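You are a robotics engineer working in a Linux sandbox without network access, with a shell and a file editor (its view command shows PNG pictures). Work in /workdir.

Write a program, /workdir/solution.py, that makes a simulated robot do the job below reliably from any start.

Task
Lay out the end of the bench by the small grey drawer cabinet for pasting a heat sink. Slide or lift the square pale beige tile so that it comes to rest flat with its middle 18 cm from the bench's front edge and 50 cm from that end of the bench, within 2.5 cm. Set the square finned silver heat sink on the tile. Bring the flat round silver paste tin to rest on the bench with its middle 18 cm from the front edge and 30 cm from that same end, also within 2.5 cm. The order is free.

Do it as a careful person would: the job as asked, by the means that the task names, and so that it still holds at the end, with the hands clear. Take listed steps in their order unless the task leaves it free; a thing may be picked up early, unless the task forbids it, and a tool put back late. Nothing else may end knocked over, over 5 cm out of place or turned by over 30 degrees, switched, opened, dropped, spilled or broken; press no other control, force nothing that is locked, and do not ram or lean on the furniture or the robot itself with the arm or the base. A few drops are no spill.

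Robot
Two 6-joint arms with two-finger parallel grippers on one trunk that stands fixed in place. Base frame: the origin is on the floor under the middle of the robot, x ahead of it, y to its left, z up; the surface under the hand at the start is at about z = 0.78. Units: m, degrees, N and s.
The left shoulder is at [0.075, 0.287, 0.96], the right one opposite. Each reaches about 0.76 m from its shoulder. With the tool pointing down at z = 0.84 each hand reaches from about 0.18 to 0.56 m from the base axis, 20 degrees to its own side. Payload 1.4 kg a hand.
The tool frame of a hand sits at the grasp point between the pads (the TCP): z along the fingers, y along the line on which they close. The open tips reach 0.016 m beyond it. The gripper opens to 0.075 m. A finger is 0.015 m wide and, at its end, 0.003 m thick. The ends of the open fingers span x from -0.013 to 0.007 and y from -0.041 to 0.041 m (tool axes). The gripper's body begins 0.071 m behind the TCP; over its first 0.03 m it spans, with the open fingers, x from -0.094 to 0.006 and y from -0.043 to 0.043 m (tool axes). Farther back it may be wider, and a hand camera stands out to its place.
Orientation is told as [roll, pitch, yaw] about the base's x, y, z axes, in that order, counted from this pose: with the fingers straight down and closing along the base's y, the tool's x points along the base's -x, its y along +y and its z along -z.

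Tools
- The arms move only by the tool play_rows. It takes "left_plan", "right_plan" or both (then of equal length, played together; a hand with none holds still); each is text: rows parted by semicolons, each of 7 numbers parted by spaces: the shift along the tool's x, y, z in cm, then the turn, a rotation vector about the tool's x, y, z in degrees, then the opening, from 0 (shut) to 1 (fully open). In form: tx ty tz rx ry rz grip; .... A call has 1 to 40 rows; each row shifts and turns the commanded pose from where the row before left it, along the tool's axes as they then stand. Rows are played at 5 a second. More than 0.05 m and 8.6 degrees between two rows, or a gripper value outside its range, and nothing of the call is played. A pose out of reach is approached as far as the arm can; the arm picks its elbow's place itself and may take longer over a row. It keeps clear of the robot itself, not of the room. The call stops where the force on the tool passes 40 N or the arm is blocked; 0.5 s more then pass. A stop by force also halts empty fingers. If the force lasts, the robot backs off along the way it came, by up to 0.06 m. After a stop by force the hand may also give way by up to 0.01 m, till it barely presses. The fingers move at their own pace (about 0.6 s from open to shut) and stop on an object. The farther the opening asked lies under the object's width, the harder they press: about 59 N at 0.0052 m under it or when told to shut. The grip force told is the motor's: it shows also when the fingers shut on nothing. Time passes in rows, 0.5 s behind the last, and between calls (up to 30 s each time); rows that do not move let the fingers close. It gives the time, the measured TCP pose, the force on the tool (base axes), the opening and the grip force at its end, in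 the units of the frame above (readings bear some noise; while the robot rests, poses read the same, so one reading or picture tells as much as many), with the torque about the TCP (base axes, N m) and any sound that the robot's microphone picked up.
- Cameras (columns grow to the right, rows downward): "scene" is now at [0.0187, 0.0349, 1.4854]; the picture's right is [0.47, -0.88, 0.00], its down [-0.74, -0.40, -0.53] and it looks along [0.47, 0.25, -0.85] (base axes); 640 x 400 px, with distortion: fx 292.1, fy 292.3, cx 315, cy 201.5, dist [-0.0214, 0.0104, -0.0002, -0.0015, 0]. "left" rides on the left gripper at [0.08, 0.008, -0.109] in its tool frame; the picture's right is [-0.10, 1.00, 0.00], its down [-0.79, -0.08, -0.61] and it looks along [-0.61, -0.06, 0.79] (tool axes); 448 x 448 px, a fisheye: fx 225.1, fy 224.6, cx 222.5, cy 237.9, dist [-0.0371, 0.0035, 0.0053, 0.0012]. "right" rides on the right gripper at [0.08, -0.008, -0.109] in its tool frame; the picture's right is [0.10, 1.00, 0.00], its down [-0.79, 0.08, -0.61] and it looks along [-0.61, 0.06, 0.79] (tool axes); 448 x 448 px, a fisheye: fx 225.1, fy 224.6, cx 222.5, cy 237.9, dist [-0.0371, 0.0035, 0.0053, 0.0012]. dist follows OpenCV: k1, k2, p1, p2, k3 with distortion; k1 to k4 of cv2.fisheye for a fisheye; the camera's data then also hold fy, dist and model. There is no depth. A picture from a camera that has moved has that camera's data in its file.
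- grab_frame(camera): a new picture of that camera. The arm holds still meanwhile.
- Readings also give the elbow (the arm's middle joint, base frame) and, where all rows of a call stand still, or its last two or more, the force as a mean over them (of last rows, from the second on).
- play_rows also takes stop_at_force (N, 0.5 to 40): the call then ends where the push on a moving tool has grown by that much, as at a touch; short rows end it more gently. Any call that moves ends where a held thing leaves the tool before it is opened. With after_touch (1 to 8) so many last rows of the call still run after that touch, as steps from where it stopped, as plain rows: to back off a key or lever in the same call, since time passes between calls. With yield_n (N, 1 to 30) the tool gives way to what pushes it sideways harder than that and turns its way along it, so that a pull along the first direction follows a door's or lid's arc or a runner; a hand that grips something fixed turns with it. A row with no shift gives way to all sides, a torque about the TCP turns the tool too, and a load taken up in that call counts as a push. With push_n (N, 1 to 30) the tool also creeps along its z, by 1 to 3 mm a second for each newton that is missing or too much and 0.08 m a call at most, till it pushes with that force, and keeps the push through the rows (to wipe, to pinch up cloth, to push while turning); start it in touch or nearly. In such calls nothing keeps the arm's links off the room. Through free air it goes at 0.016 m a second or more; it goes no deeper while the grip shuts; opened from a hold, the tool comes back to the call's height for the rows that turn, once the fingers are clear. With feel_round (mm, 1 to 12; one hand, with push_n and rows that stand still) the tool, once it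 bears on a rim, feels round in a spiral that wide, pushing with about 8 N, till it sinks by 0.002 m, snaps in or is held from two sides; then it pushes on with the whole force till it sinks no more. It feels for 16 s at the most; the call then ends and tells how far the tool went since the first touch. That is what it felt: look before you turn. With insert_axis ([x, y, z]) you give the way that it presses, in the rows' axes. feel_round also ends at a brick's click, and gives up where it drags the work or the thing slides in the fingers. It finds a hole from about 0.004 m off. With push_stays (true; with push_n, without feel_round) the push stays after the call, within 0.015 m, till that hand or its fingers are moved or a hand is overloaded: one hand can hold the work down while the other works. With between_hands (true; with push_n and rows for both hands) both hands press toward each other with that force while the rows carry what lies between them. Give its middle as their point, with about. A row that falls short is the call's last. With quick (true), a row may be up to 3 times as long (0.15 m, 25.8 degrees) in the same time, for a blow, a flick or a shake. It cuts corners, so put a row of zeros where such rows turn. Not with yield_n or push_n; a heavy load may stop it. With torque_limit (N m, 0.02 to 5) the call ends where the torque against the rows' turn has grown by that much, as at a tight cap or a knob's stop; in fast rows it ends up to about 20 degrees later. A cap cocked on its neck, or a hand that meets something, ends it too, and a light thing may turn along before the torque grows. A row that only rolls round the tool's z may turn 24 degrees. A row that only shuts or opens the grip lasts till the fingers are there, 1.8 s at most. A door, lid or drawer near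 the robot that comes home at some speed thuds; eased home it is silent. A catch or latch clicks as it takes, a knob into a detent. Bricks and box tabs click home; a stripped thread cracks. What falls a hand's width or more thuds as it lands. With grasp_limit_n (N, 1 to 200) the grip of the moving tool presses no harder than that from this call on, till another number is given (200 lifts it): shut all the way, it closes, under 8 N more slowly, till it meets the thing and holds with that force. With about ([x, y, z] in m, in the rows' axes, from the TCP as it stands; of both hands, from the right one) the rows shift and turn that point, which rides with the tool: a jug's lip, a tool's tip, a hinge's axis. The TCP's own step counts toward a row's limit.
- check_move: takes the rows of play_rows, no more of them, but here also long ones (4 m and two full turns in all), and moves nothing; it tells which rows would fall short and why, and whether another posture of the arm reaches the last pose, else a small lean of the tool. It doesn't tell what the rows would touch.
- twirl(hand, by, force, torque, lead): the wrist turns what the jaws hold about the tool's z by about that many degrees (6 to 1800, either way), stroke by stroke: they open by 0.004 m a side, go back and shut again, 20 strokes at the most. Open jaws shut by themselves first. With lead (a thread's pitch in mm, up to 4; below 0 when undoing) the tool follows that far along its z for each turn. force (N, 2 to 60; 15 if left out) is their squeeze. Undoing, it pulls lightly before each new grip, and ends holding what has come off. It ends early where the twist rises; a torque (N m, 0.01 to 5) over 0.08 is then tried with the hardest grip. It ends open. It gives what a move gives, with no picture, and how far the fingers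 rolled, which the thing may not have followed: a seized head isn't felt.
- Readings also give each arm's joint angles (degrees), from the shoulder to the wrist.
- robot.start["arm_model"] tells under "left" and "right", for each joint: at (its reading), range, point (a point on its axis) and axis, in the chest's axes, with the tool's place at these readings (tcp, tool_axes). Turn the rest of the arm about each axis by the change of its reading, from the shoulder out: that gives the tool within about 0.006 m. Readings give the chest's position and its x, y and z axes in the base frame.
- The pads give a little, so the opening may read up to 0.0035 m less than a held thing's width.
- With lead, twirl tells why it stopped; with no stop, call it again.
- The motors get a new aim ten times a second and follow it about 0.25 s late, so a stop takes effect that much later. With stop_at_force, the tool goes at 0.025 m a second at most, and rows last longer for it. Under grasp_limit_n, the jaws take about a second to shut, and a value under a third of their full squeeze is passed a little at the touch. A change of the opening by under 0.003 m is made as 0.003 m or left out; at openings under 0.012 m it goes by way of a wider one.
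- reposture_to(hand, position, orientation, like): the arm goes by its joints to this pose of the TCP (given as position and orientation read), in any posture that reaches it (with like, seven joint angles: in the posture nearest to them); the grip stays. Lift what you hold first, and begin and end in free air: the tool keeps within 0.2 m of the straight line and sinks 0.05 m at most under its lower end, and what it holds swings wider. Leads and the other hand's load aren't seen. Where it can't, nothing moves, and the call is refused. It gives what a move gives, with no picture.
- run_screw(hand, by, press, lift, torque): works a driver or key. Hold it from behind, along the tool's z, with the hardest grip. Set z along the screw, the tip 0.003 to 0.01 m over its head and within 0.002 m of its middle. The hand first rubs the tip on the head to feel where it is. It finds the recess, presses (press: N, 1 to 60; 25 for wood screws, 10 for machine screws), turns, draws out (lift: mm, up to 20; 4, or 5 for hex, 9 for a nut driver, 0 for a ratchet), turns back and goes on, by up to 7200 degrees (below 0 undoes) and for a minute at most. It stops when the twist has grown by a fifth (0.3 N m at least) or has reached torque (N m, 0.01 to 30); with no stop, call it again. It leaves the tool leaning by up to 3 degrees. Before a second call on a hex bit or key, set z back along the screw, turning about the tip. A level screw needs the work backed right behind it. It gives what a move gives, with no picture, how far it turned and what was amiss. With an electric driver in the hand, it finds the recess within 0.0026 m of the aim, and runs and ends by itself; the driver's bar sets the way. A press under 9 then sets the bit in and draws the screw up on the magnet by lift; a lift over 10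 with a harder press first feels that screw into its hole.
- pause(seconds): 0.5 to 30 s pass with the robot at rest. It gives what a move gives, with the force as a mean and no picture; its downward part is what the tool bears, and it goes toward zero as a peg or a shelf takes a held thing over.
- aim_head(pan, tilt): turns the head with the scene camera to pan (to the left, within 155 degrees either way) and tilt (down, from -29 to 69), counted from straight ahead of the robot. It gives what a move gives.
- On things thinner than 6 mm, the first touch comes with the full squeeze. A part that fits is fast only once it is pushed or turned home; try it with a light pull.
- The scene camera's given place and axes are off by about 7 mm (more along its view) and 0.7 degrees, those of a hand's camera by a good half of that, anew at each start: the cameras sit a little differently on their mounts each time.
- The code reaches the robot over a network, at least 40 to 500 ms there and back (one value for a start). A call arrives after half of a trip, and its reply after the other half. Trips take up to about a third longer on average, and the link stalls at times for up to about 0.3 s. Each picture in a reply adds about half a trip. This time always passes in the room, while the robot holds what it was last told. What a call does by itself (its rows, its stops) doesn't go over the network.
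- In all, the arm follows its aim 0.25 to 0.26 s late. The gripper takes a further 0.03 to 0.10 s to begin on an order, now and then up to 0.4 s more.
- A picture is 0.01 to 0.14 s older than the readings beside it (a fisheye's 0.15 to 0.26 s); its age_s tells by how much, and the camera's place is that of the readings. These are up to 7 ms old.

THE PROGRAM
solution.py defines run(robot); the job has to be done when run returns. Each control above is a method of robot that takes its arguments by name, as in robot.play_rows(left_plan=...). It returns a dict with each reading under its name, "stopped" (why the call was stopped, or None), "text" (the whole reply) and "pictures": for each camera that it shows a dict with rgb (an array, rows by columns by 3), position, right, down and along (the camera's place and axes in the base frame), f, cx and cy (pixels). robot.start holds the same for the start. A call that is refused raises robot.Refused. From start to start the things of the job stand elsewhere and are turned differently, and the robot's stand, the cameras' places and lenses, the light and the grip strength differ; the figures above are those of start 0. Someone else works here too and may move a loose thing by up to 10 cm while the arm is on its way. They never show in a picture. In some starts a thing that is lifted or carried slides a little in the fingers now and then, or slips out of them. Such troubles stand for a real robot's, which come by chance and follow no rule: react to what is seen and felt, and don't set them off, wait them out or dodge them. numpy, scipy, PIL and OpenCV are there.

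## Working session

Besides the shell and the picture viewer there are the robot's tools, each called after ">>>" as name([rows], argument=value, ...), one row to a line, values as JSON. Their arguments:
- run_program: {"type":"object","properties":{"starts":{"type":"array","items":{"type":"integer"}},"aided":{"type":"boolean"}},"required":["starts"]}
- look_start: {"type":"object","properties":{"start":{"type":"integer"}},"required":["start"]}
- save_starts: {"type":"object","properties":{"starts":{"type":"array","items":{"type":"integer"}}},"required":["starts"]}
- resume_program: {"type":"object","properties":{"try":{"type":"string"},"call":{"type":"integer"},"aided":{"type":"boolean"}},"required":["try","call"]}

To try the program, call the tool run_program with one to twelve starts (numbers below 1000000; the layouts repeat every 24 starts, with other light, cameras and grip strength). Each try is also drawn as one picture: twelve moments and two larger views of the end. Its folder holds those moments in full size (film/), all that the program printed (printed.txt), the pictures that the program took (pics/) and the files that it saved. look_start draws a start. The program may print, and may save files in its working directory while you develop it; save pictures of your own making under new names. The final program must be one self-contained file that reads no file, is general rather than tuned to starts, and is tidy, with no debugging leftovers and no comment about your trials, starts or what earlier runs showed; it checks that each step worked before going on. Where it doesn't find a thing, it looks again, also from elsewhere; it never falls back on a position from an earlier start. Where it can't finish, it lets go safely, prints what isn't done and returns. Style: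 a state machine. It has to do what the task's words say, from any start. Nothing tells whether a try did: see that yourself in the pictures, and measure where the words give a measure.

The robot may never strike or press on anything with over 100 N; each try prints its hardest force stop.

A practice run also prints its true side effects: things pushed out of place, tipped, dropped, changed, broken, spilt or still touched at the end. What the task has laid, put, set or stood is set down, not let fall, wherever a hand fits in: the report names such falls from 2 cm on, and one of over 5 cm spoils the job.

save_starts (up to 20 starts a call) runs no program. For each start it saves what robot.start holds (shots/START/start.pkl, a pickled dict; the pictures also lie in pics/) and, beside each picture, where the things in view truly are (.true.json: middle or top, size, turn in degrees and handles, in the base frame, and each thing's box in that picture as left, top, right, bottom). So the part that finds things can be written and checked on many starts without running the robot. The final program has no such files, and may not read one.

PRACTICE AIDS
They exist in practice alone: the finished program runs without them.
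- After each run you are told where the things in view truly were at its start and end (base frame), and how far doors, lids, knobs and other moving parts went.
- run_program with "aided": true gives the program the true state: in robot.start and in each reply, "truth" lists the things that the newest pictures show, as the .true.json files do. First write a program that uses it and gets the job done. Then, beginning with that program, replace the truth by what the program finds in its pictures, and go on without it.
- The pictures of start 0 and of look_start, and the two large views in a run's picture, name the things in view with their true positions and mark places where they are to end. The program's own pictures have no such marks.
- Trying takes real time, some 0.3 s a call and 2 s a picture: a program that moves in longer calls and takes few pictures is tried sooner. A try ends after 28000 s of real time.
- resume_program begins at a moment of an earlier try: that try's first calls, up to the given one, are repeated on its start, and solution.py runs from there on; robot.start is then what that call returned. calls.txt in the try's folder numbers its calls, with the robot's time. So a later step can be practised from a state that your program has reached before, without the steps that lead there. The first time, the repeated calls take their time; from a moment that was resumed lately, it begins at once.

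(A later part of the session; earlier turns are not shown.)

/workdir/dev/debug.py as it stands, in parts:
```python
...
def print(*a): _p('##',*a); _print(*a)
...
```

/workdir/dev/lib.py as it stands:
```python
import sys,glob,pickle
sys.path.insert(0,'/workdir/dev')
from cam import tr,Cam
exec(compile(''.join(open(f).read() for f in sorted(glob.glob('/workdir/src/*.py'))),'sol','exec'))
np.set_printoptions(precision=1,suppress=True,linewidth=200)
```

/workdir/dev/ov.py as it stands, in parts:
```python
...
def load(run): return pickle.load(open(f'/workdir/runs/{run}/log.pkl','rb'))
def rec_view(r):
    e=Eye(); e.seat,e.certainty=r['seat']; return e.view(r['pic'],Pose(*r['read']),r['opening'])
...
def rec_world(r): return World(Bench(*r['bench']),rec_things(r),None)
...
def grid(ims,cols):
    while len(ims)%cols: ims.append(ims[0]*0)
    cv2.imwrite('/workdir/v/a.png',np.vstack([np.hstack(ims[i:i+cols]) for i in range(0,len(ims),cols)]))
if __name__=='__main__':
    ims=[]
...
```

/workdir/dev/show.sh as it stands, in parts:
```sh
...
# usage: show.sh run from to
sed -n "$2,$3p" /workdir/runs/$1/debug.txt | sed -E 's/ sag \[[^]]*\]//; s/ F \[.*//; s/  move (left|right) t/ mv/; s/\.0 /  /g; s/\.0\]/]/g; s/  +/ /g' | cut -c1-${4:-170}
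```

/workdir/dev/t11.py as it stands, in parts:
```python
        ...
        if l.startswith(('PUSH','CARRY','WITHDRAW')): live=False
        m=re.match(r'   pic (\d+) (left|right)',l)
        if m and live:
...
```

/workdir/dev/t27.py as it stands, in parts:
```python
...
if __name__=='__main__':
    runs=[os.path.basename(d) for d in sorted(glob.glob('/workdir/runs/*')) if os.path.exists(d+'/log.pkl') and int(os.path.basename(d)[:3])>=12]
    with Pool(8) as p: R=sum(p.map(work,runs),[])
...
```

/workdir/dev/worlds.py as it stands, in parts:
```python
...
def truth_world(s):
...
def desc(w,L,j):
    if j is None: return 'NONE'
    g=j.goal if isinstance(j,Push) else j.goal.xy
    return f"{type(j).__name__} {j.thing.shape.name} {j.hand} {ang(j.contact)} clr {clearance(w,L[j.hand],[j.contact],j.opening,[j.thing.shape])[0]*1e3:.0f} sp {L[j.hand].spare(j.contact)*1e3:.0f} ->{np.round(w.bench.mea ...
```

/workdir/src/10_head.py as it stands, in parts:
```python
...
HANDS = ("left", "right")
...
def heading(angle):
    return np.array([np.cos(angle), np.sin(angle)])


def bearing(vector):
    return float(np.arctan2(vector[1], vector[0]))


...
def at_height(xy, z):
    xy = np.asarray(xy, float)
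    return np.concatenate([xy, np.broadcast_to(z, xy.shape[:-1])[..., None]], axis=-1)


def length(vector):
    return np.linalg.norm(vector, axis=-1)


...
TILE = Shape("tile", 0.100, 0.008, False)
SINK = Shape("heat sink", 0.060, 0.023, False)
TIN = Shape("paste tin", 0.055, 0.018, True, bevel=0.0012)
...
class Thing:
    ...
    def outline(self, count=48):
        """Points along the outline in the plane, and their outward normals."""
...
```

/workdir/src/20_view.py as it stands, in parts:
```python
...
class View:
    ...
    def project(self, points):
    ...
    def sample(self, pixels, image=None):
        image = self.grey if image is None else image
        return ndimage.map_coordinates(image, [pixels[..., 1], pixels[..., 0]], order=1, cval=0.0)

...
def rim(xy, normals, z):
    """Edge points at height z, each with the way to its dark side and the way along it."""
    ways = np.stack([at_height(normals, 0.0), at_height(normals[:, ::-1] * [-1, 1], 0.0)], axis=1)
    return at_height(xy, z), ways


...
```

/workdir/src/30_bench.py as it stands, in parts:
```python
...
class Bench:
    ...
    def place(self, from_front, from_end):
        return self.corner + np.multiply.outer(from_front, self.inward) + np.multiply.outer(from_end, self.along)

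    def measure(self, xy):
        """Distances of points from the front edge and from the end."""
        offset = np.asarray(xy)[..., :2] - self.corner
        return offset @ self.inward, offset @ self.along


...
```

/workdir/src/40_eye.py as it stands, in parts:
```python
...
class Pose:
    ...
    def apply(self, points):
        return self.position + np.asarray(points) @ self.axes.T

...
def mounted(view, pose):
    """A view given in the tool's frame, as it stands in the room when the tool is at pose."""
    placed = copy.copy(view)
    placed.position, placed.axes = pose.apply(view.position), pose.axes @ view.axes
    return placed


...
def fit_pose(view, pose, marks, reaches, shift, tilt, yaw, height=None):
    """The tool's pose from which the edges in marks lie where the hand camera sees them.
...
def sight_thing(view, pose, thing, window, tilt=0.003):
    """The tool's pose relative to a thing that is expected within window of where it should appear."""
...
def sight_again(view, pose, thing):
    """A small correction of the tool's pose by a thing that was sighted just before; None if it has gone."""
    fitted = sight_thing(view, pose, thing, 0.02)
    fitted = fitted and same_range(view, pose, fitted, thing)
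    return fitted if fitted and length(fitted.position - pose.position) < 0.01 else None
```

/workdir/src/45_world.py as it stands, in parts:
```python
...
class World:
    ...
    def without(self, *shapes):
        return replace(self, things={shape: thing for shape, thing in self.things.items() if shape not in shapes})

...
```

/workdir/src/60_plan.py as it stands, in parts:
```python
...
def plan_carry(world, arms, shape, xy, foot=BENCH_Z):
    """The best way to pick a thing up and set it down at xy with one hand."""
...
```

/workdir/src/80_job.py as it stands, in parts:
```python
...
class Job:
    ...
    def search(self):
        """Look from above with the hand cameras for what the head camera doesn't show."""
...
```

View /workdir/v/a.png

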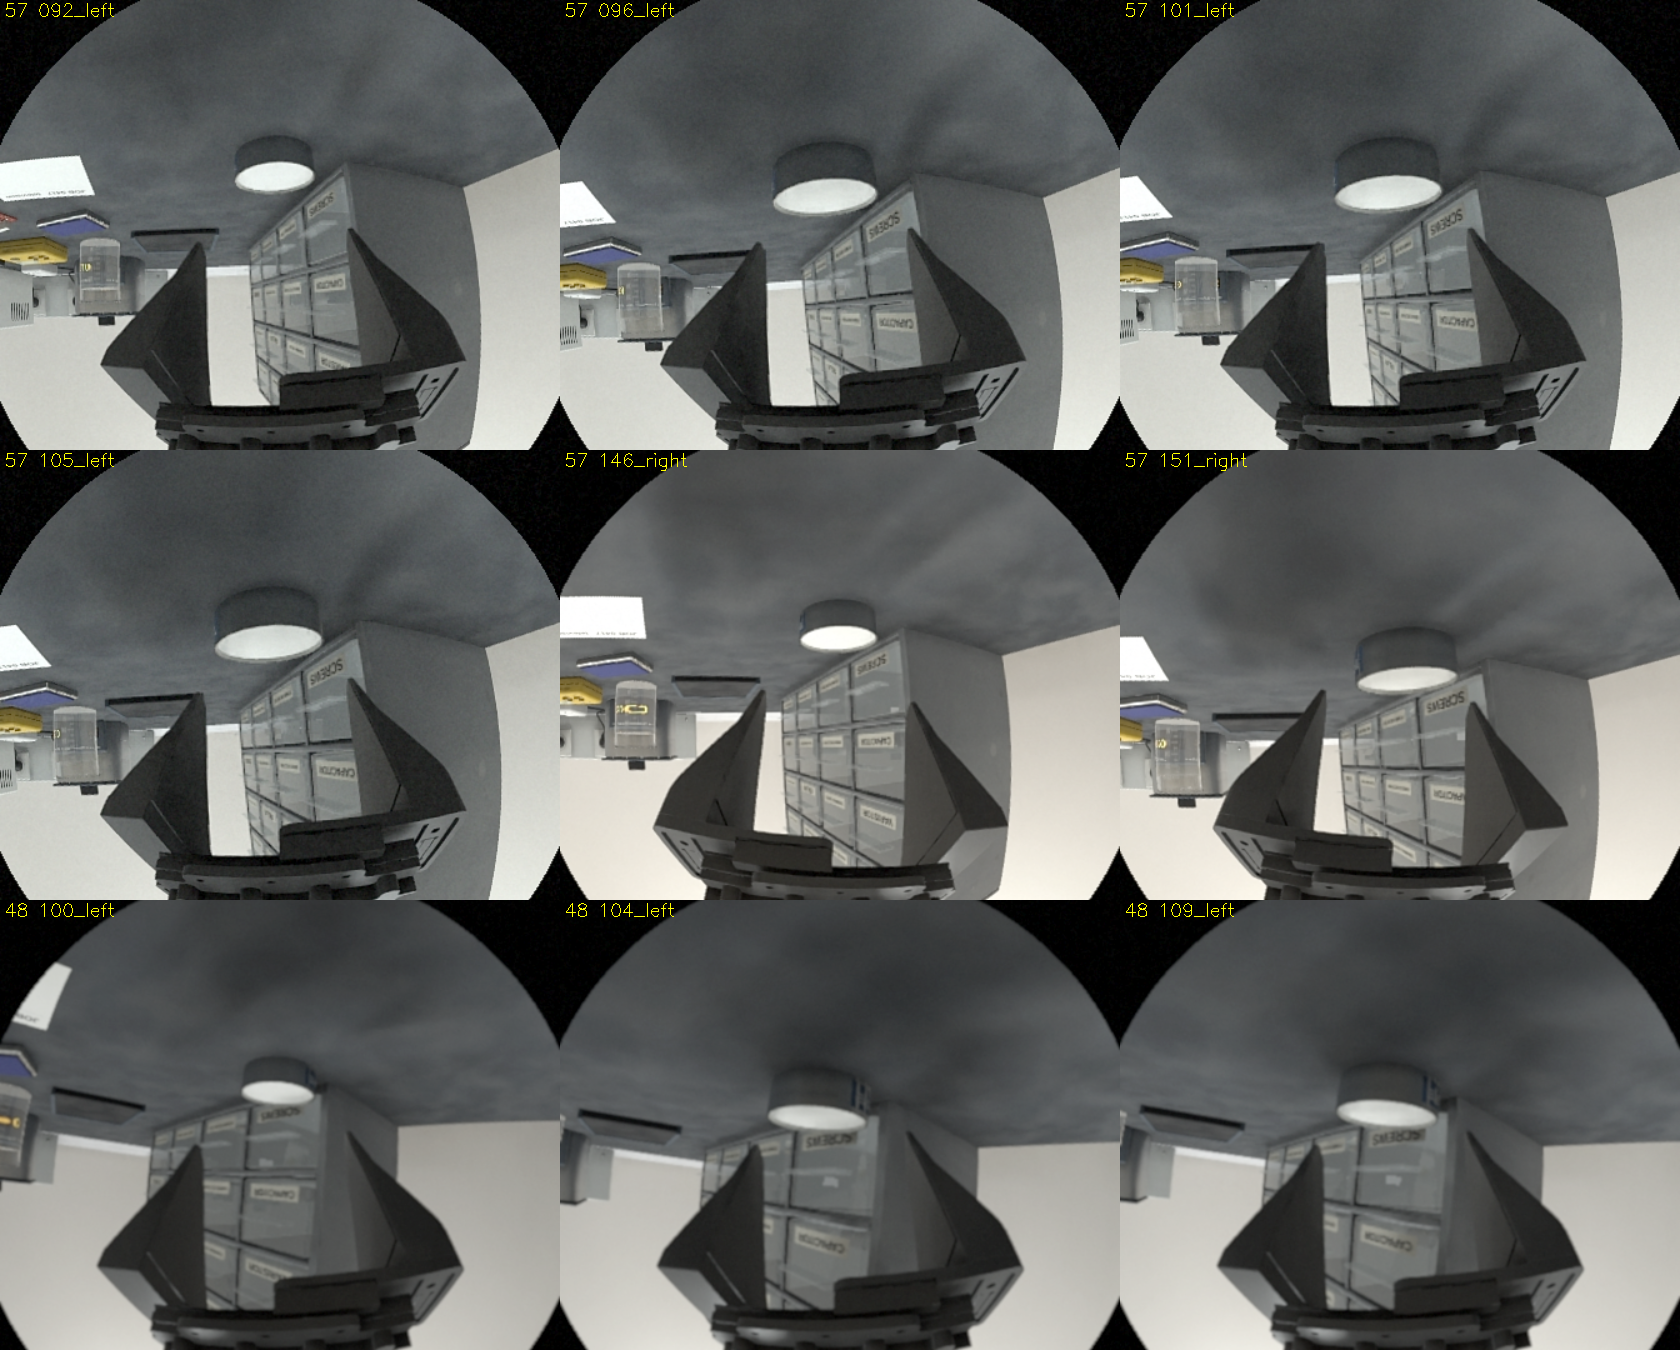

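>>> run_program(starts=[57,48], aided=true)

```text
start 57: the program ran to its end; ended at 228 s after 134 calls; force stops 1, the hardest at 40 N; side effects: none; picture: runs/025_start57/film.png
truly, at the start (base frame, m): ceramic tile middle [0.363, -0.003, 0.784], turned -24.0 degrees; repair bench middle [0.934, -1.06, 0.39], turned 180.0 degrees; spare heat sink middle [0.52, 0.247, 0.791], turned 145.0 degrees; thermal paste tin middle [0.606, 0.088, 0.789], turned -18.0 degrees; top left small parts cabinet drawer middle [0.655, 0.22, 1.028], slid to 0.0 (shut 0.0, open 0.125); third left small parts cabinet drawer middle [0.655, 0.22, 0.882], slid to 0.0 (shut 0.0, open 0.125); bottom left small parts cabinet drawer middle [0.655, 0.22, 0.809], slid to 0.0 (shut 0.0, open 0.125); job card middle [0.625, -0.11, 0.78], turned -99.0 degrees
truly, at the end (base frame, m): ceramic tile middle [0.469, -0.188, 0.784], turned -21.0 degrees; repair bench middle [0.934, -1.06, 0.39], turned 180.0 degrees; spare heat sink middle [0.47, -0.19, 0.799], turned 49.0 degrees; thermal paste tin middle [0.46, 0.013, 0.789], turned -21.0 degrees
truly, parts that move: top left small parts cabinet drawer slides from 0 (shut) to 125 (open) mm: 0 at the start, 0 to 0 on the way, 0 at the end; third left small parts cabinet drawer slides from 0 (shut) to 125 (open) mm: 0 at the start, 0 to 0 on the way, -0 at the end; bottom left small parts cabinet drawer slides from 0 (shut) to 125 (open) mm: 0 at the start, 0 to 0 on the way, 0 at the end; second left small parts cabinet drawer slides from 0 (shut) to 125 (open) mm: 0 at the start, 0 to 0 on the way, 0 at the end; third second small parts cabinet drawer slides from 0 (shut) to 125 (open) mm: 0 at the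 start, 0 to 0 on the way, 0 at the end; bottom second small parts cabinet drawer slides from 0 (shut) to 125 (open) mm: 0 at the start, 0 to 0 on the way, 0 at the end; test key slides from 0 (shut) to 2 (open) mm: -0 at the start, -0 to -0 on the way, -0 at the end; second second small parts cabinet drawer slides from 0 (shut) to 125 (open) mm: 0 at the start, 0 to 0 on the way, 0 at the end
Trouble in approach: the fingers met something on the way down
Trouble in approach: stopped in row 6 (left hand): the force on the tool passed its limit at 40 N (the readings are from after the stop); the commanded pose is now the measured one
RESULT tile 2 tin 10 sink 2 z799 steps 5

start 48: the program ran to its end; ended at 149 s after 81 calls; force stops 0; side effects: none; picture: runs/025_start48/film.png
truly, at the start (base frame, m): ceramic tile middle [0.49, -0.008, 0.784], turned -57.0 degrees; repair bench middle [0.934, -1.06, 0.39], turned 180.0 degrees; spare heat sink middle [0.527, 0.193, 0.791], turned 118.0 degrees; thermal paste tin middle [0.622, 0.111, 0.789], turned 130.0 degrees; second left small parts cabinet drawer middle [0.655, 0.22, 0.955], slid to 0.0 (shut 0.0, open 0.125); top left small parts cabinet drawer middle [0.655, 0.22, 1.028], slid to 0.0 (shut 0.0, open 0.125); bottom left small parts cabinet drawer middle [0.655, 0.22, 0.809], slid to 0.0 (shut 0.0, open 0.125); job card middle [0.625, -0.11, 0.78], turned -99.0 degrees
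truly, at the end (base frame, m): ceramic tile middle [0.469, -0.19, 0.784], turned -53.0 degrees; repair bench middle [0.934, -1.06, 0.39], turned 180.0 degrees; spare heat sink middle [0.471, -0.192, 0.799], turned 40.0 degrees; thermal paste tin middle [0.636, 0.118, 0.789], turned 128.0 degrees
truly, parts that move: second left small parts cabinet drawer slides from 0 (shut) to 125 (open) mm: 0 at the start, 0 to 0 on the way, 0 at the end; top left small parts cabinet drawer slides from 0 (shut) to 125 (open) mm: 0 at the start, 0 to 0 on the way, 0 at the end; bottom left small parts cabinet drawer slides from 0 (shut) to 125 (open) mm: 0 at the start, 0 to 0 on the way, 0 at the end; third left small parts cabinet drawer slides from 0 (shut) to 125 (open) mm: 0 at the start, 0 to 0 on the way, 0 at the end; third second small parts cabinet drawer slides from 0 (shut) to 125 (open) mm: 0 at the start, 0 to 0 on the way, 0 at the end; bottom second small parts cabinet drawer slides from 0 (shut) to 125 (open) mm: 0 at the start, 0 to 0 on the way, 0 at the end; second second small parts cabinet drawer slides from 0 (shut) to 125 (open) mm: 0 at the start, 0 to 0 on the way, 0 at the end; top second small parts cabinet drawer slides from 0 (shut) to 125 (open) mm: 0 at the start, 0 to 0 on the way, 0 at the end
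Trouble in approach: the tile seems to have been moved
Trouble in grasp: the fingers didn't close on the paste tin
Not done: the paste tin is 19.9 cm from its place
RESULT tile 1 tin 198 sink 3 z799 steps 5
```

```bash
cd /workdir; for r in 025_start57 025_start48; do n=$(grep -n "plan Carry paste" runs/$r/debug.txt | head -1 | cut -d: -f1); sed -n "$n,$((n+62))p" runs/$r/debug.txt | sed -E 's/ sag \[[^]]*\]//; s/  move (left|right) t/ mv/; s/tile \[.*tin \[/tin [/; s/\.0 /  /g; s/\.0\]/]/g; s/  +/ /g' | grep -v "check\|CHOOSE\|SURVEY" | cut -c1-150; echo; done
```

```text
 plan Carry paste tin left yaw 20 tilt 48 lean 0 -> [470.2 14.5] [180 300]
APPROACH t 112.4 call 66
 pic 20 left call 68 tin [606 88 789] y-18 t0
 correct by [-2.1 -1.5 2.7] [-0.1 -1.1 -0.6] shift [-0.1 4.1 -5.2] [0.3 0.3 -3.6] tipz 66.2
 mv 122.2 to [608.8 87 825.2] err [-12 -0.9 6.9] [1.7 0.7 1.2] tipz 36.9 op 74.9 sp 45 F [-14.6, 2.8, 3.3]
 mv 123.5 to [608.8 87 825.2] err [-10.1 0.4 6] [2.2 0.4 1.5] tipz 36.1 op 74.9 sp 43 F [-10.4, -3.4, 6.2]
 mv 124.7 to [608.8 87 825.2] err [-8 0.8 4.9] [2.2 -0.4 1.8] tipz 35.1 op 74.9 sp 44 F [-16.6, -3.9, 8.2]
 pic 21 left call 72 tin [606 88 789] y-18 t0
 correct by [1.3 -1.3 2.5] [0 -0.1 -0] shift [1.2 2.8 -2.7] [0.4 0.2 -3.6] tipz 37.6
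 mv 126.4 to [608.8 87 825.2] err [-4.1 -1.5 6.9] [1.9 -1.7 1.9] tipz 37.3 op 74.9 sp 46 F [-11.6, -7.1, 10]
 mv 127.7 to [608.8 87 825.2] err [-3.6 -1.8 6.6] [1.8 -1.9 2] tipz 37 op 74.9 sp 46 F [-18.4, -2.2, 8.7]
 mv 129.3 to [608.8 87 825.2] err [-2.9 -1.7 6.8] [1.8 -2.2 2.1] tipz 37.2 op 74.9 sp 46 F [-18.6, -1.3, 9.1]
 pic 22 left call 76 tin [606 88 789] y-18 t0
 correct by [0.2 -0.2 0.3] [0.1 -0.1 -0] shift [1.3 2.6 -2.4] [0.5 0.2 -3.6] tipz 37.5
 mv 131.2 to [608.8 87 825.2] err [-2.4 -1.8 7] [1.9 -2.4 2.1] tipz 37.5 op 74.9 sp 47 F [-16.1, -4.6, 9.4]
 mv 132.8 to [608.8 87 825.2] err [-1.8 -2.3 6.7] [1.9 -2.5 2.1] tipz 37.2 op 74.9 sp 47 F [-18.8, -2.7, 8.6]
 mv 134.3 to [608.8 87 825.2] err [-2 -2.3 6.7] [1.8 -2.5 2.1] tipz 37.2 op 74.9 sp 46 F [-18.2, -2.3, 8.6]
 pic 23 left call 80 tin [606 88 789] y-18 t0
 correct by [-0.1 0.1 -0.3] [0.1 -0 0] shift [1.2 2.7 -2.7] [0.5 0.2 -3.6] tipz 36.9
 mv 136.2 to [608.8 87 825.2] err [-2.1 -2.3 6.4] [1.9 -2.5 2.1] tipz 36.9 op 74.9 sp 46 F [-19.6, -3.2, 8.4]
 mv 137.7 to [608.8 87 825.2] err [-2.1 -2.4 6.4] [1.8 -2.5 2.2] tipz 36.9 op 74.9 sp 46 F [-20.8, -0.8, 7.6]
 mv 139.2 to [608.8 87 825.2] err [-2 -2.5 6.4] [1.8 -2.5 2.2] tipz 36.9 op 74.9 sp 46 F [-21.5, -0.9, 7.2]
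 mv 141.2 to [608.8 87 800.2] err [20 -13.2 12.5] [-2.8 -4 -3.1] tipz 18 op 74.6 sp 48 F [-6.6, 0.0, 6]
## Trouble in approach: the fingers met something on the way down
WITHDRAW t 141.2 call 84
 mv 144.6 to [629.3 73.2 844.6] err [-2.2 -1.2 -7.2] [0.1 0.8 -0.2] tipz 42.7 op 74.9 sp 44 F [0.9, 0.4, -2.6]
 pic 24 scene call 89 tin [605 87 789] y-18 t0
 world [294 316.7] ang -0.7 [320 168] paste tin [615.3 88.6] uw[324.2 224] y0 f0 m1.00 tile [469 -189] uw[181.4 503.4] y69 f0 m0.79 heat sink [468.5 -
 plan Carry paste tin left yaw 20 tilt 48 lean 0 -> [470.2 14.4] [180 300]
APPROACH t 152 call 90
 pic 25 left call 92 tin [605 87 789] y-18 t0
 correct by [-1 1.8 -3] [-0 -0.4 -0.5] shift [0.2 4.5 -5.8] [0.7 -0.2 -4.1] tipz 61.8
 mv 161.9 to [608.5 86.1 825.2] err [-13.3 1.6 3.6] [2.3 1.2 0.6] tipz 33.5 op 74.9 sp 43 F [-14.8, 2.8, 3.6]
 mv 163.4 to [608.5 86.1 825.2] err [-10.5 1.5 3.6] [2.1 0.7 1.7] tipz 33.6 op 74.9 sp 40 F [-10.2, -3.3, 4.4]
 mv 164.7 to [608.5 86.1 825.2] err [-9.3 1.8 2.7] [2 0.4 1.9] tipz 32.7 op 74.9 sp 40 F [-17.7, -1.2, 6.9]
 pic 26 left call 96 tin [605 87 789] y-18 t0
 correct by [1.3 -1.4 2.4] [0 -0 -0] shift [1.4 3.1 -3.3] [0.8 -0.2 -4.1] tipz 35.2
 mv 166.4 to [608.5 86.1 825.2] err [-5.9 -1.9 5] [1.1 -0.7 1.8] tipz 35.1 op 74.9 sp 43 F [-7.2, -9.2, 6.5]
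 mv 167.7 to [608.5 86.1 825.2] err [-5.7 -2.2 4.3] [1.1 -1 1.6] tipz 34.5 op 74.9 sp 44 F [-14.3, -4.7, 8.9]
 mv 169 to [608.5 86.1 825.2] err [-5.5 -2.1 4.4] [1.1 -1 1.7] tipz 34.6 op 74.9 sp 44 F [-20.0, 0.3, 7.4]
 pic 27 left call 100 tin [605 87 789] y-18 t0
 correct by [0.1 0 0.5] [0 -0 0] shift [1.6 3.1 -2.9] [0.8 -0.2 -4.1] tipz 35.0
 mv 170.7 to [608.5 86.1 825.2] err [-5.6 -1.9 4.7] [1.4 -0.8 1.7] tipz 34.8 op 74.9 sp 43 F [-24.1, 1.4, 7.7]
 mv 172.1 to [608.5 86.1 825.2] err [-4.5 -1.9 4.4] [1.3 -1.2 1.8] tipz 34.6 op 74.9 sp 43 F [-19.8, 1.1, 7.4]
 mv 173.4 to [608.5 86.1 825.2] err [-4.1 -1.8 4.4] [1.4 -1.5 2] tipz 34.6 op 74.9 sp 43 F [-15.3, -2.7, 8.6]
 pic 28 left call 104 tin [605 87 789] y-18 t0
 correct by [0.1 -0.3 0.1] [0 -0 -0] shift [1.7 2.8 -2.8] [0.8 -0.2 -4.1] tipz 34.7
 mv 175.1 to [608.5 86.1 825.2] err [-3.1 -2.4 4] [1.3 -2.1 1.9] tipz 34.4 op 74.9 sp 45 F [-12.9, -4.5, 7.8]
 mv 176.4 to [608.5 86.1 825.2] err [-3.2 -2.3 4.1] [1.3 -2 1.9] tipz 34.5 op 74.9 sp 45 F [-18.1, -1.4, 6.8]
 mv 177.7 to [608.5 86.1 825.2] err [-5.4 -2.6 4.3] [1.4 -0.8 1.6] tipz 34.5 op 74.9 sp 43 F [-22.6, 1.0, 7]
 STOPPED ['stops so far: 1, the hardest at 40 N', 'stopped in row 6 (left hand): the force on the tool passed its limit at 40 N (the readings are from
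## Trouble in approach: stopped in row 6 (left hand): the force on the tool passed its limit at 40 N (the readings are from after the stop); the comma
WITHDRAW t 179.5 call 108
 mv 182.1 to [607.8 79.2 844.8] err [-0.6 -0.9 0.8] [-0.2 -0.1 -0.1] tipz 50.8 op 74.9 sp 40 F [0.6, -0.3, -2.2]
 pic 29 scene call 113 tin [606 87 789] y-18 t0
 world [293.9 316.6] ang -0.7 [320 168] paste tin [615.3 88.6] uw[324.2 224] y0 f0 m1.00 tile [469 -189] uw[181.4 503.4] y69 f0 m0.79 heat sink [468.5
 plan Carry paste tin right yaw 20 tilt 48 lean 8 -> [470.1 14.4] [180 300]

 plan Carry paste tin left yaw 50 tilt 48 lean -8 -> [472.3 14.1] [180 300]
APPROACH t 112.8 call 66
 pic 19 left call 68 tin [622 111 789] y130 t0
 correct by [2.4 -0.1 -3.1] [0.4 -1.7 -0.6] shift [4 5.5 -1.7] [1.3 -1.5 1.2] tipz 68.0
 mv 125.3 to [609.8 109.4 825.7] err [1.6 -2.4 4.9] [-0.4 -0.9 -0.1] tipz 35.6 op 74.9 sp 18 F [3.3, -2.3, 0.8]
 mv 126.4 to [609.8 109.4 825.7] err [-3.3 1.3 -3.3] [0.3 0.8 0] tipz 27.3 op 74.9 sp 18 F [-6.2, 4.0, 0.7]
 mv 127.5 to [609.8 109.4 825.7] err [1.1 -1.2 -1] [-0.2 -0.4 0] tipz 29.7 op 74.9 sp 17 F [0.3, 0.1, 0.8]
 pic 20 left call 72 tin [622 111 789] y130 t0
 correct by [0.2 0.4 1.5] [0.1 -0.1 0] shift [4.2 5.9 -0.2] [1.4 -1.5 1.1] tipz 31.1
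 mv 129.4 to [609.8 109.4 805.7] err [-0.9 1 0.6] [0.1 0.1 0] tipz 11.2 op 74.9 sp 21 F [-2.7, 2.4, 1.4]
GRASP t 129.4 call 73
## Trouble in grasp: the fingers didn't close on the paste tin
WITHDRAW t 135 call 75
 mv 140.1 to [610.7 100.7 845.1] err [-1.3 -0.3 -5.1] [0.4 0.6 -0.1] tipz 44.8 op 74.9 sp 15 F [0.2, 0.7, -3.1]
 pic 21 scene call 81 tin [636 118 789] y128 t0
 world [289.8 312.4] ang 0.5 [314 162] paste tin [638.7 124.1] uw[347.3 191.3] y0 f0 m0.99 tile [473.2 -184.5] uw[179.1 498.5] y37 f0 m0.65 heat sink 
WRAP_UP t 148.5 call 81
## Not done: the paste tin is 19.9 cm from its place
```

```bash
cd /workdir/dev; python3 - <<'EOF'
from worlds import *
w,L=truth_world(0)
for h in HANDS: print(h,np.degrees(L[h].link.limits).round().tolist(),np.round(L[h].link.links,3).tolist(),np.round(L[h].link.wrist,3).tolist())
for s in range(24):
    w,L=truth_world(s)
    j=plan_carry(w.without(SINK,TILE),L,TIN,w.bench.place(.18,.3)); 
    j2=plan_carry(w.without(TIN,TILE),L,SINK,w.bench.place(.15,.3))
    print(s,'x0 %.2f'%w.bench.corner[0],'tin',np.round(np.array(w.bench.measure(w.things[TIN].xy))*1e3),desc(w,L,j)[16:-18],'| sink',np.round(np.array(w.bench.measure(w.things[SINK].xy))*1e3),desc(w,L,j2)[16:-18])
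st,log=pickle.load(open('/workdir/runs/025_start48/log.pkl','rb'))
print([t for t in log[20]['truth'] if 'tin' in t['name']])
EOF
```

```text
left [[-173.0, 148.0], [-28.0, 178.0], [-161.0, 12.0], [-102.0, 74.0], [-88.0, 88.0], [-118.0, 118.0]] [0.02, 0.264, 0.252, 0.074] [-0.044, -0.0, -0.166]
right [[-148.0, 173.0], [-28.0, 178.0], [-161.0, 12.0], [-102.0, 74.0], [-88.0, 88.0], [-118.0, 118.0]] [0.02, 0.264, 0.252, 0.074] [-0.044, -0.0, -0.166]
0 x0 0.29 tin [332. 199.] left yaw 50 tilt 48 lean -8 clr 12 sp 22 | sink [237. 117.] left yaw 28 tilt 35 lean 0 clr 22 sp 127
1 x0 0.24 tin [235. 264.] left yaw -90 tilt 20 lean 0 clr 44 sp 65 | sink [175. 169.] left yaw -58 tilt 10 lean 0 clr 41 sp 103
2 x0 0.29 tin [285. 259.] left yaw -40 tilt 30 lean 0 clr 22 sp 62 | sink [250. 166.] left yaw -26 tilt 40 lean 0 clr 20 sp 134
3 x0 0.24 tin [214. 183.] left yaw -100 tilt 10 lean 0 clr 23 sp 74 | sink [199.  56.] left yaw -25 tilt 20 lean 0 clr 29 sp 120
4 x0 0.29 tin [228. 230.] left yaw -80 tilt 20 lean 0 clr 27 sp 62 | sink [266.  83.] left yaw 1 tilt 40 lean 0 clr 25 sp 135
5 x0 0.24 tin [235. 194.] left yaw -0 tilt 20 lean 0 clr 20 sp 123 | sink [253.  79.] left yaw 20 tilt 40 lean 0 clr 22 sp 105
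6 x0 0.24 tin [302. 280.] left yaw -50 tilt 30 lean 0 clr 22 sp 60 | sink [261. 103.] left yaw -8 tilt 40 lean 0 clr 25 sp 109
7 x0 0.24 tin [292. 267.] left yaw -40 tilt 30 lean 0 clr 23 sp 79 | sink [245. 114.] left yaw -25 tilt 40 lean 0 clr 26 sp 103
8 x0 0.34 tin [261. 254.] left yaw -40 tilt 40 lean 0 clr 33 sp 62 | sink [258.  35.] left yaw 6 tilt 35 lean 0 clr 20 sp 100
9 x0 0.29 tin [316. 222.] left yaw 30 tilt 44 lean 0 clr 16 sp 33 | sink [230.  63.] left yaw -35 tilt 35 lean 0 clr 25 sp 136
10 x0 0.29 tin [255. 284.] left yaw -40 tilt 30 lean 0 clr 50 sp 60 | sink [235.  94.] left yaw 6 tilt 30 lean 0 clr 29 sp 141
11 x0 0.29 tin [268. 111.] left yaw -0 tilt 40 lean 0 clr 23 sp 138 | sink [175.  41.] left yaw -20 tilt 10 lean -0 clr 24 sp 100
12 x0 0.24 tin [245. 287.] left yaw -60 tilt 20 lean 0 clr 50 sp 62 | sink [189. 182.] left yaw 8 tilt 10 lean 0 clr 29 sp 98
13 x0 0.29 tin [221. 155.] left yaw -40 tilt 30 lean 0 clr 20 sp 137 | sink [218.  52.] left yaw -14 tilt 30 lean 0 clr 35 sp 133
14 x0 0.24 tin [268. 283.] left yaw -80 tilt 30 lean 0 clr 25 sp 61 | sink [203. 101.] left yaw 4 tilt 20 lean 0 clr 28 sp 127
15 x0 0.29 tin [182. 199.] left yaw -100 tilt 20 lean 0 clr 28 sp 69 | sink [226.  96.] left yaw 34 tilt 30 lean 0 clr 21 sp 135
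16 x0 0.29 tin [291. 238.] left yaw 10 tilt 44 lean 0 clr 9 sp 82 | sink [267. 152.] left yaw -12 tilt 44 lean 0 clr 23 sp 138
17 x0 0.34 tin [290. 199.] left yaw 10 tilt 44 lean 0 clr 18 sp 58 | sink [251.  39.] left yaw 20 tilt 40 lean 0 clr 24 sp 117
18 x0 0.29 tin [254. 151.] left yaw -10 tilt 35 lean 0 clr 21 sp 134 | sink [270.  37.] left yaw 22 tilt 44 lean 0 clr 19 sp 132
19 x0 0.29 tin [234. 236.] left yaw -30 tilt 20 lean 0 clr 25 sp 58 | sink [269.  95.] left yaw 6 tilt 40 lean 0 clr 19 sp 144
20 x0 0.29 tin [240. 146.] left yaw -10 tilt 30 lean 0 clr 24 sp 140 | sink [218.  37.] left yaw -0 tilt 30 lean 0 clr 42 sp 132
21 x0 0.29 tin [292. 198.] left yaw 20 tilt 44 lean 0 clr 17 sp 86 | sink [181.  45.] left yaw -85 tilt 20 lean 0 clr 30 sp 71
22 x0 0.29 tin [202. 177.] left yaw -50 tilt 20 lean 0 clr 22 sp 113 | sink [241.  69.] left yaw 26 tilt 35 lean 0 clr 20 sp 140
23 x0 0.29 tin [283. 215.] left yaw 20 tilt 40 lean 0 clr 27 sp 72 | sink [194.  62.] left yaw -0 tilt 20 lean 0 clr 36 sp 128
[{'name': 'thermal paste tin', 'centre': [0.622, 0.111, 0.789], 'size': [0.055, 0.055, 0.018], 'yaw': 130.0, 'tilt': 0, 'foot_top_z': [0.78, 0.797]}]
```

```bash
cd /workdir/dev; cat > t30.py <<'EOF'
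from ov import *
import glob,os,re
def tin_pics(minrun=12):
    out=[]
    for d in sorted(glob.glob('/workdir/runs/*')):
        run=os.path.basename(d)
        if not os.path.exists(d+'/log.pkl') or int(run[:3])<minrun: continue
        cur=None; k=0
        for l in open(d+'/debug.txt'):
            if l.startswith('  plan'): cur=l if 'Carry paste' in l else None; k=0
            m=re.match(r'   pic (\d+) (left|right)',l)
            if m and cur: out.append((run,int(m[1]),k,int(re.search(r'tilt (-?\d+)',cur)[1]))); k+=1
    return out
if __name__=='__main__':
    P=[p for p in tin_pics() if p[3]>=40 and p[2]==1]; seen=set(); ims=[]
    for run,i,k,tilt in P:
        if run[4:] in seen: continue
        seen.add(run[4:]); st,log=load(run); r=log[i]; v=rec_view(r); w=rec_world(r); tin=w.things[TIN]
        pose=sight_again(v,Pose(*r['pose']),tin) or Pose(*r['pose']); m=mounted(v,pose)
        c=m.project(at_height(tin.xy,tin.top-.009)); K=3.2; x0,y0=int(c[0])-65,int(c[1])-48
        rgb=(255*(v.rgb/255)**0.6).astype(np.uint8)[y0:y0+96,x0:x0+130]
        im=cv2.resize(rgb[...,::-1],None,fx=K,fy=K,interpolation=cv2.INTER_CUBIC)
        for z in (tin.foot,tin.top):
            for p in m.project(at_height(tin.outline(24)[0],z)): cv2.circle(im,tuple(np.round((p-[x0,y0]+.5)*K-.5).astype(int).tolist()),1,(0,0,255),-1)
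        cv2.putText(im,f'{run} {i} t{tilt}',(4,14),0,0.5,(0,255,255),1); ims.append(im)
    print(len(ims)); grid(ims[:16],4)
EOF
python3 t30.py
```

```text
11
```

View /workdir/v/a.png

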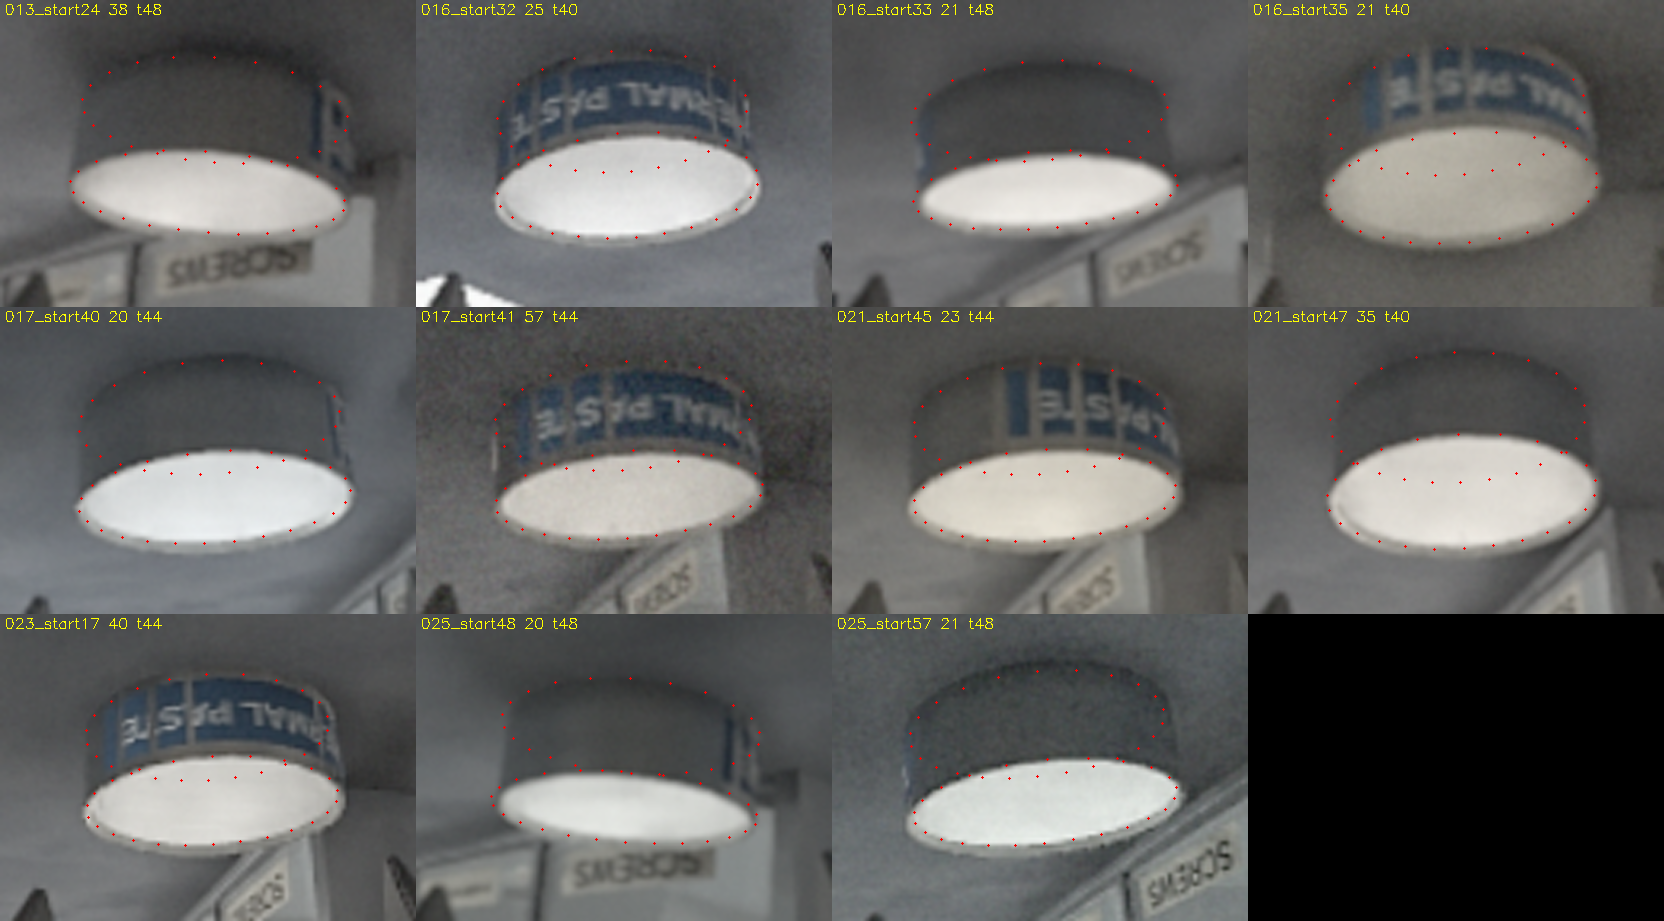

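```bash
cd /workdir/dev; cat > t31.py <<'EOF'
from t30 import *
from multiprocessing import Pool
def lid_fit(v,pose,tin,inset=0.0012):
    xy,n=tin.outline(); mark=(*rim(xy-inset*n,n,tin.top),np.zeros(len(xy)))
    return fit_pose(v,pose,[mark],(4,3,2,2),0.02,0.02,0.003)
def work(p):
    run,i,k,tilt=p; st,log=load(run); r=log[i]; v=rec_view(r); w=rec_world(r); tin=w.things[TIN]
    p0=Pose(*r['pose']); pose=sight_thing(v,p0,tin,0.03,0.03)
    if pose is None: return None
    f,met,seen=lid_fit(v,pose,tin); c=at_height(tin.xy,tin.top)
    rng=length(c-f.apply(v.position)); elev=np.degrees(np.arcsin((f.apply(v.position)-c)[2]/rng))
    T=[t for t in r['truth'] if 'paste tin' in t['name']][0]; rd=Pose(*r['read'])
    rtrue=length(at_height(T['centre'][:2],tin.top)-rd.apply(v.position))
    # silhouette profile at the fitted pose
    m=mounted(v,f); d=tin.xy-m.position[:2]; D=length(d); out=[]
    rs=np.arange(0.022,0.0331,0.0002)
    for sgn in (1,-1):
        a=bearing(d)+sgn*(np.pi/2+np.arcsin(.0275/D)); n=heading(a)
        pts=np.array([[at_height(tin.xy+rr*n,z) for z in np.linspace(tin.foot+.003,tin.top-.004,16)] for rr in rs])
        px=m.project(pts); prof=np.stack([m.sample(px,v.rgb[...,c]) for c in range(3)],-1).mean(1)
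        out.append(prof)
    return dict(p=p,rng=rng,elev=elev,met=met,seen=seen,rtrue=rtrue,rprior=length(c-p0.apply(v.position)),prof=out)
if __name__=='__main__':
    with Pool(8) as pl: R=[r for r in pl.map(work,tin_pics()) if r]
    pickle.dump(R,open('/workdir/v/tin.pkl','wb'))
    by={}
    for r in R:
        if r['p'][2]==0: key=r['p'][:2]
        if r['p'][2]<=1: by.setdefault(key,[]).append(r)
    for key,rs in sorted(by.items(),key=lambda kv:-kv[1][0]['p'][3]):
        print(key,'t',rs[0]['p'][3],' | '.join('el %2.0f rng %3.0f -read %+5.1f -prior %+5.1f met %.2f'%(r['elev'],r['rng']*1e3,(r['rng']-r['rtrue'])*1e3,(r['rng']-r['rprior'])*1e3,r['met']) for r in rs))
    import matplotlib; matplotlib.use('Agg'); import matplotlib.pyplot as plt
    S=[r for r in R if r['p'][2]==1 and r['p'][3]>=30][:24]; fig,ax=plt.subplots(4,6,figsize=(16,8))
    for a,r in zip(ax.ravel(),S):
        for pr in r['prof']: a.plot(np.arange(22,33.1,.2),pr.mean(1))
        a.axvline(27.5,c='k',lw=.5); a.set_title('%s %d t%d'%(r['p'][0],r['p'][1],r['p'][3]),fontsize=8)
    plt.tight_layout(); plt.savefig('/workdir/v/a.png',dpi=95)
EOF
OMP_NUM_THREADS=1 python3 t31.py
```

```text
('013_start24', 37) t 48 el 24 rng 186 -read  +1.1 -prior -21.8 met 1.00 | el 16 rng 142 -read  +2.8 -prior  -3.3 met 0.91
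('016_start33', 20) t 48 el 20 rng 210 -read  -5.0 -prior  +4.6 met 0.99 | el 15 rng 154 -read  -5.4 -prior  +3.2 met 0.92
('025_start48', 19) t 48 el 20 rng 212 -read  +2.8 -prior  +0.5 met 0.99 | el 14 rng 155 -read  +3.9 -prior  +5.0 met 0.90
('025_start57', 20) t 48 el 21 rng 196 -read  -4.0 -prior  -6.6 met 0.92 | el 17 rng 142 -read  -3.2 -prior  -9.3 met 0.83
('025_start57', 25) t 48 el 21 rng 192 -read  -4.5 -prior -10.6 met 0.88 | el 18 rng 146 -read  -0.3 -prior  -6.4 met 0.92
('025_start57', 30) t 48 el 18 rng 203 -read  -0.3 -prior  -7.0 met 0.99 | el 14 rng 152 -read  +2.9 -prior  -0.9 met 0.94
('017_start40', 19) t 44 el 21 rng 202 -read  -3.4 -prior  -8.6 met 0.96 | el 19 rng 142 -read  -0.6 -prior  -4.6 met 0.83
('017_start41', 56) t 44 el 20 rng 201 -read  -4.1 -prior  -4.7 met 0.96 | el 18 rng 148 -read  -4.9 -prior  -1.3 met 0.89
('017_start41', 59) t 44 el 22 rng 210 -read  -5.0 -prior  -1.2 met 1.00 | el 18 rng 153 -read  -3.9 -prior  +2.6 met 0.85
('020_start41', 61) t 44 el 20 rng 199 -read  -3.7 -prior  -5.5 met 0.98 | el 18 rng 144 -read  -5.5 -prior  -5.0 met 0.87
('021_start41', 32) t 44 el 20 rng 207 -read  -4.9 -prior  -5.9 met 0.98 | el 18 rng 149 -read  -2.7 -prior  -1.2 met 0.94
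('021_start45', 22) t 44 el 23 rng 204 -read  -0.1 -prior  -9.5 met 0.98 | el 19 rng 145 -read  -1.4 -prior  -7.2 met 0.86
('023_start17', 39) t 44 el 20 rng 212 -read  -4.8 -prior  -6.6 met 0.98 | el 19 rng 151 -read  -6.5 -prior  -7.4 met 0.78
('016_start32', 24) t 40 el 23 rng 207 -read  -2.1 -prior  -5.9 met 0.99 | el 21 rng 146 -read  -4.4 -prior  -6.0 met 0.82
('016_start35', 20) t 40 el 25 rng 198 -read  -0.3 -prior  -8.9 met 0.97 | el 25 rng 140 -read  -0.3 -prior  -6.7 met 0.98
('021_start47', 34) t 40 el 26 rng 209 -read  -3.1 -prior  -1.5 met 0.98 | el 24 rng 145 -read  -3.2 -prior  -3.6 met 0.83
('013_start26', 21) t 35 el 28 rng 199 -read  -1.7 -prior  -9.0 met 0.91 | el 26 rng 131 -read  -2.0 -prior -15.3 met 0.85
('017_start42', 27) t 35 el 28 rng 233 -read -11.7 -prior  +7.8 met 0.94 | el 25 rng 155 -read -10.6 -prior  -7.0 met 0.84
('022_start2', 28) t 35 el 27 rng 207 -read  -1.8 -prior -13.2 met 0.87 | el 27 rng 147 -read  -1.7 -prior -10.7 met 0.80
('013_start31', 29) t 30 el 31 rng 211 -read  -9.0 -prior  -8.2 met 0.92 | el 32 rng 146 -read  -8.8 -prior -10.1 met 0.84
('013_start31', 32) t 30 el 33 rng 211 -read  -9.8 -prior  -9.8 met 0.94 | el 32 rng 148 -read  -9.0 -prior  -8.7 met 0.83
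('016_start30', 34) t 30 el 32 rng 209 -read  -5.1 -prior  -7.4 met 0.96 | el 36 rng 142 -read  -2.5 -prior -11.4 met 0.82
('016_start34', 33) t 30 el 32 rng 200 -read  -8.7 -prior  -9.9 met 0.98 | el 30 rng 138 -read  -8.1 -prior  -8.3 met 0.85
('016_start36', 19) t 30 el 32 rng 201 -read  -8.5 -prior -13.1 met 0.84 | el 33 rng 129 -read  -7.8 -prior -20.1 met 0.96
('019_start37', 1) t 30 el 31 rng 222 -read  -6.1 -prior  +1.9 met 0.94 | el 31 rng 156 -read  -5.9 -prior  -2.4 met 0.84
('019_start37', 4) t 30 el 31 rng 212 -read -10.8 -prior  -3.4 met 0.96 | el 36 rng 147 -read -12.0 -prior  -6.6 met 1.00
('021_start37', 31) t 30 el 31 rng 222 -read  -6.7 -prior  +2.3 met 0.98 | el 30 rng 156 -read  -5.7 -prior  -3.3 met 0.85
('021_start37', 34) t 30 el 33 rng 210 -read -12.7 -prior -10.4 met 1.00 | el 33 rng 147 -read  -6.9 -prior -12.1 met 0.98
('021_start44', 21) t 30 el 31 rng 205 -read  -3.9 -prior -13.4 met 0.93 | el 35 rng 142 -read  -6.6 -prior -14.3 met 0.98
('022_start13', 31) t 30 el 32 rng 208 -read -11.1 -prior  -8.9 met 0.99 | el 28 rng 144 -read  -6.8 -prior -11.1 met 0.84
('023_start13', 40) t 30 el 30 rng 204 -read -10.5 -prior -13.1 met 0.99 | el 29 rng 145 -read  -6.7 -prior -10.8 met 0.81
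('012_start28', 11) t 20 el 34 rng 234 -read -11.8 -prior  -8.4 met 0.88 | el 43 rng 143 -read -12.5 -prior -15.3 met 1.00
('013_start25', 20) t 20 el 37 rng 207 -read  -3.9 -prior -11.4 met 0.85 | el 41 rng 137 -read  -4.3 -prior -16.4 met 1.00
('013_start29', 24) t 20 el 37 rng 210 -read  -5.3 -prior -10.5 met 0.90 | el 41 rng 147 -read  -5.3 -prior -13.0 met 0.75
('013_start29', 27) t 20 el 37 rng 207 -read  -7.3 -prior -15.6 met 0.90 | el 38 rng 144 -read  -4.7 -prior -12.2 met 0.79
('017_start38', 28) t 20 el 33 rng 242 -read  -8.2 -prior +13.9 met 0.86 | el 41 rng 150 -read -10.4 -prior -14.2 met 0.99
('017_start39', 20) t 20 el 38 rng 206 -read -16.6 -prior -14.7 met 1.00 | el 40 rng 141 -read -12.0 -prior -20.1 met 0.98
('017_start42', 30) t 20 el 37 rng 207 -read -10.3 -prior  -8.1 met 0.92 | el 41 rng 145 -read  -8.6 -prior  -6.1 met 0.75
('021_start43', 33) t 20 el 38 rng 208 -read -11.6 -prior -10.7 met 0.97 | el 42 rng 149 -read -11.1 -prior  -9.1 met 0.98
('021_start46', 42) t 20 el 36 rng 194 -read  -9.3 -prior -26.0 met 0.90 | el 41 rng 146 -read -11.7 -prior -13.2 met 1.00
('022_start13', 34) t 20 el 39 rng 203 -read -17.3 -prior -20.3 met 1.00 | el 42 rng 138 -read -10.1 -prior -20.8 met 0.96
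('012_start27', 27) t 10 el 49 rng 199 -read -15.3 -prior -20.4 met 1.00 | el 50 rng 147 -read  -6.7 -prior -10.6 met 0.93Traceback (most recent call last):
  File "/workdir/dev/t31.py", line 32, in <module>
    import matplotlib; matplotlib.use('Agg'); import matplotlib.pyplot as plt
    ^^^^^^^^^^^^^^^^^
ModuleNotFoundError: No module named 'matplotlib'
```

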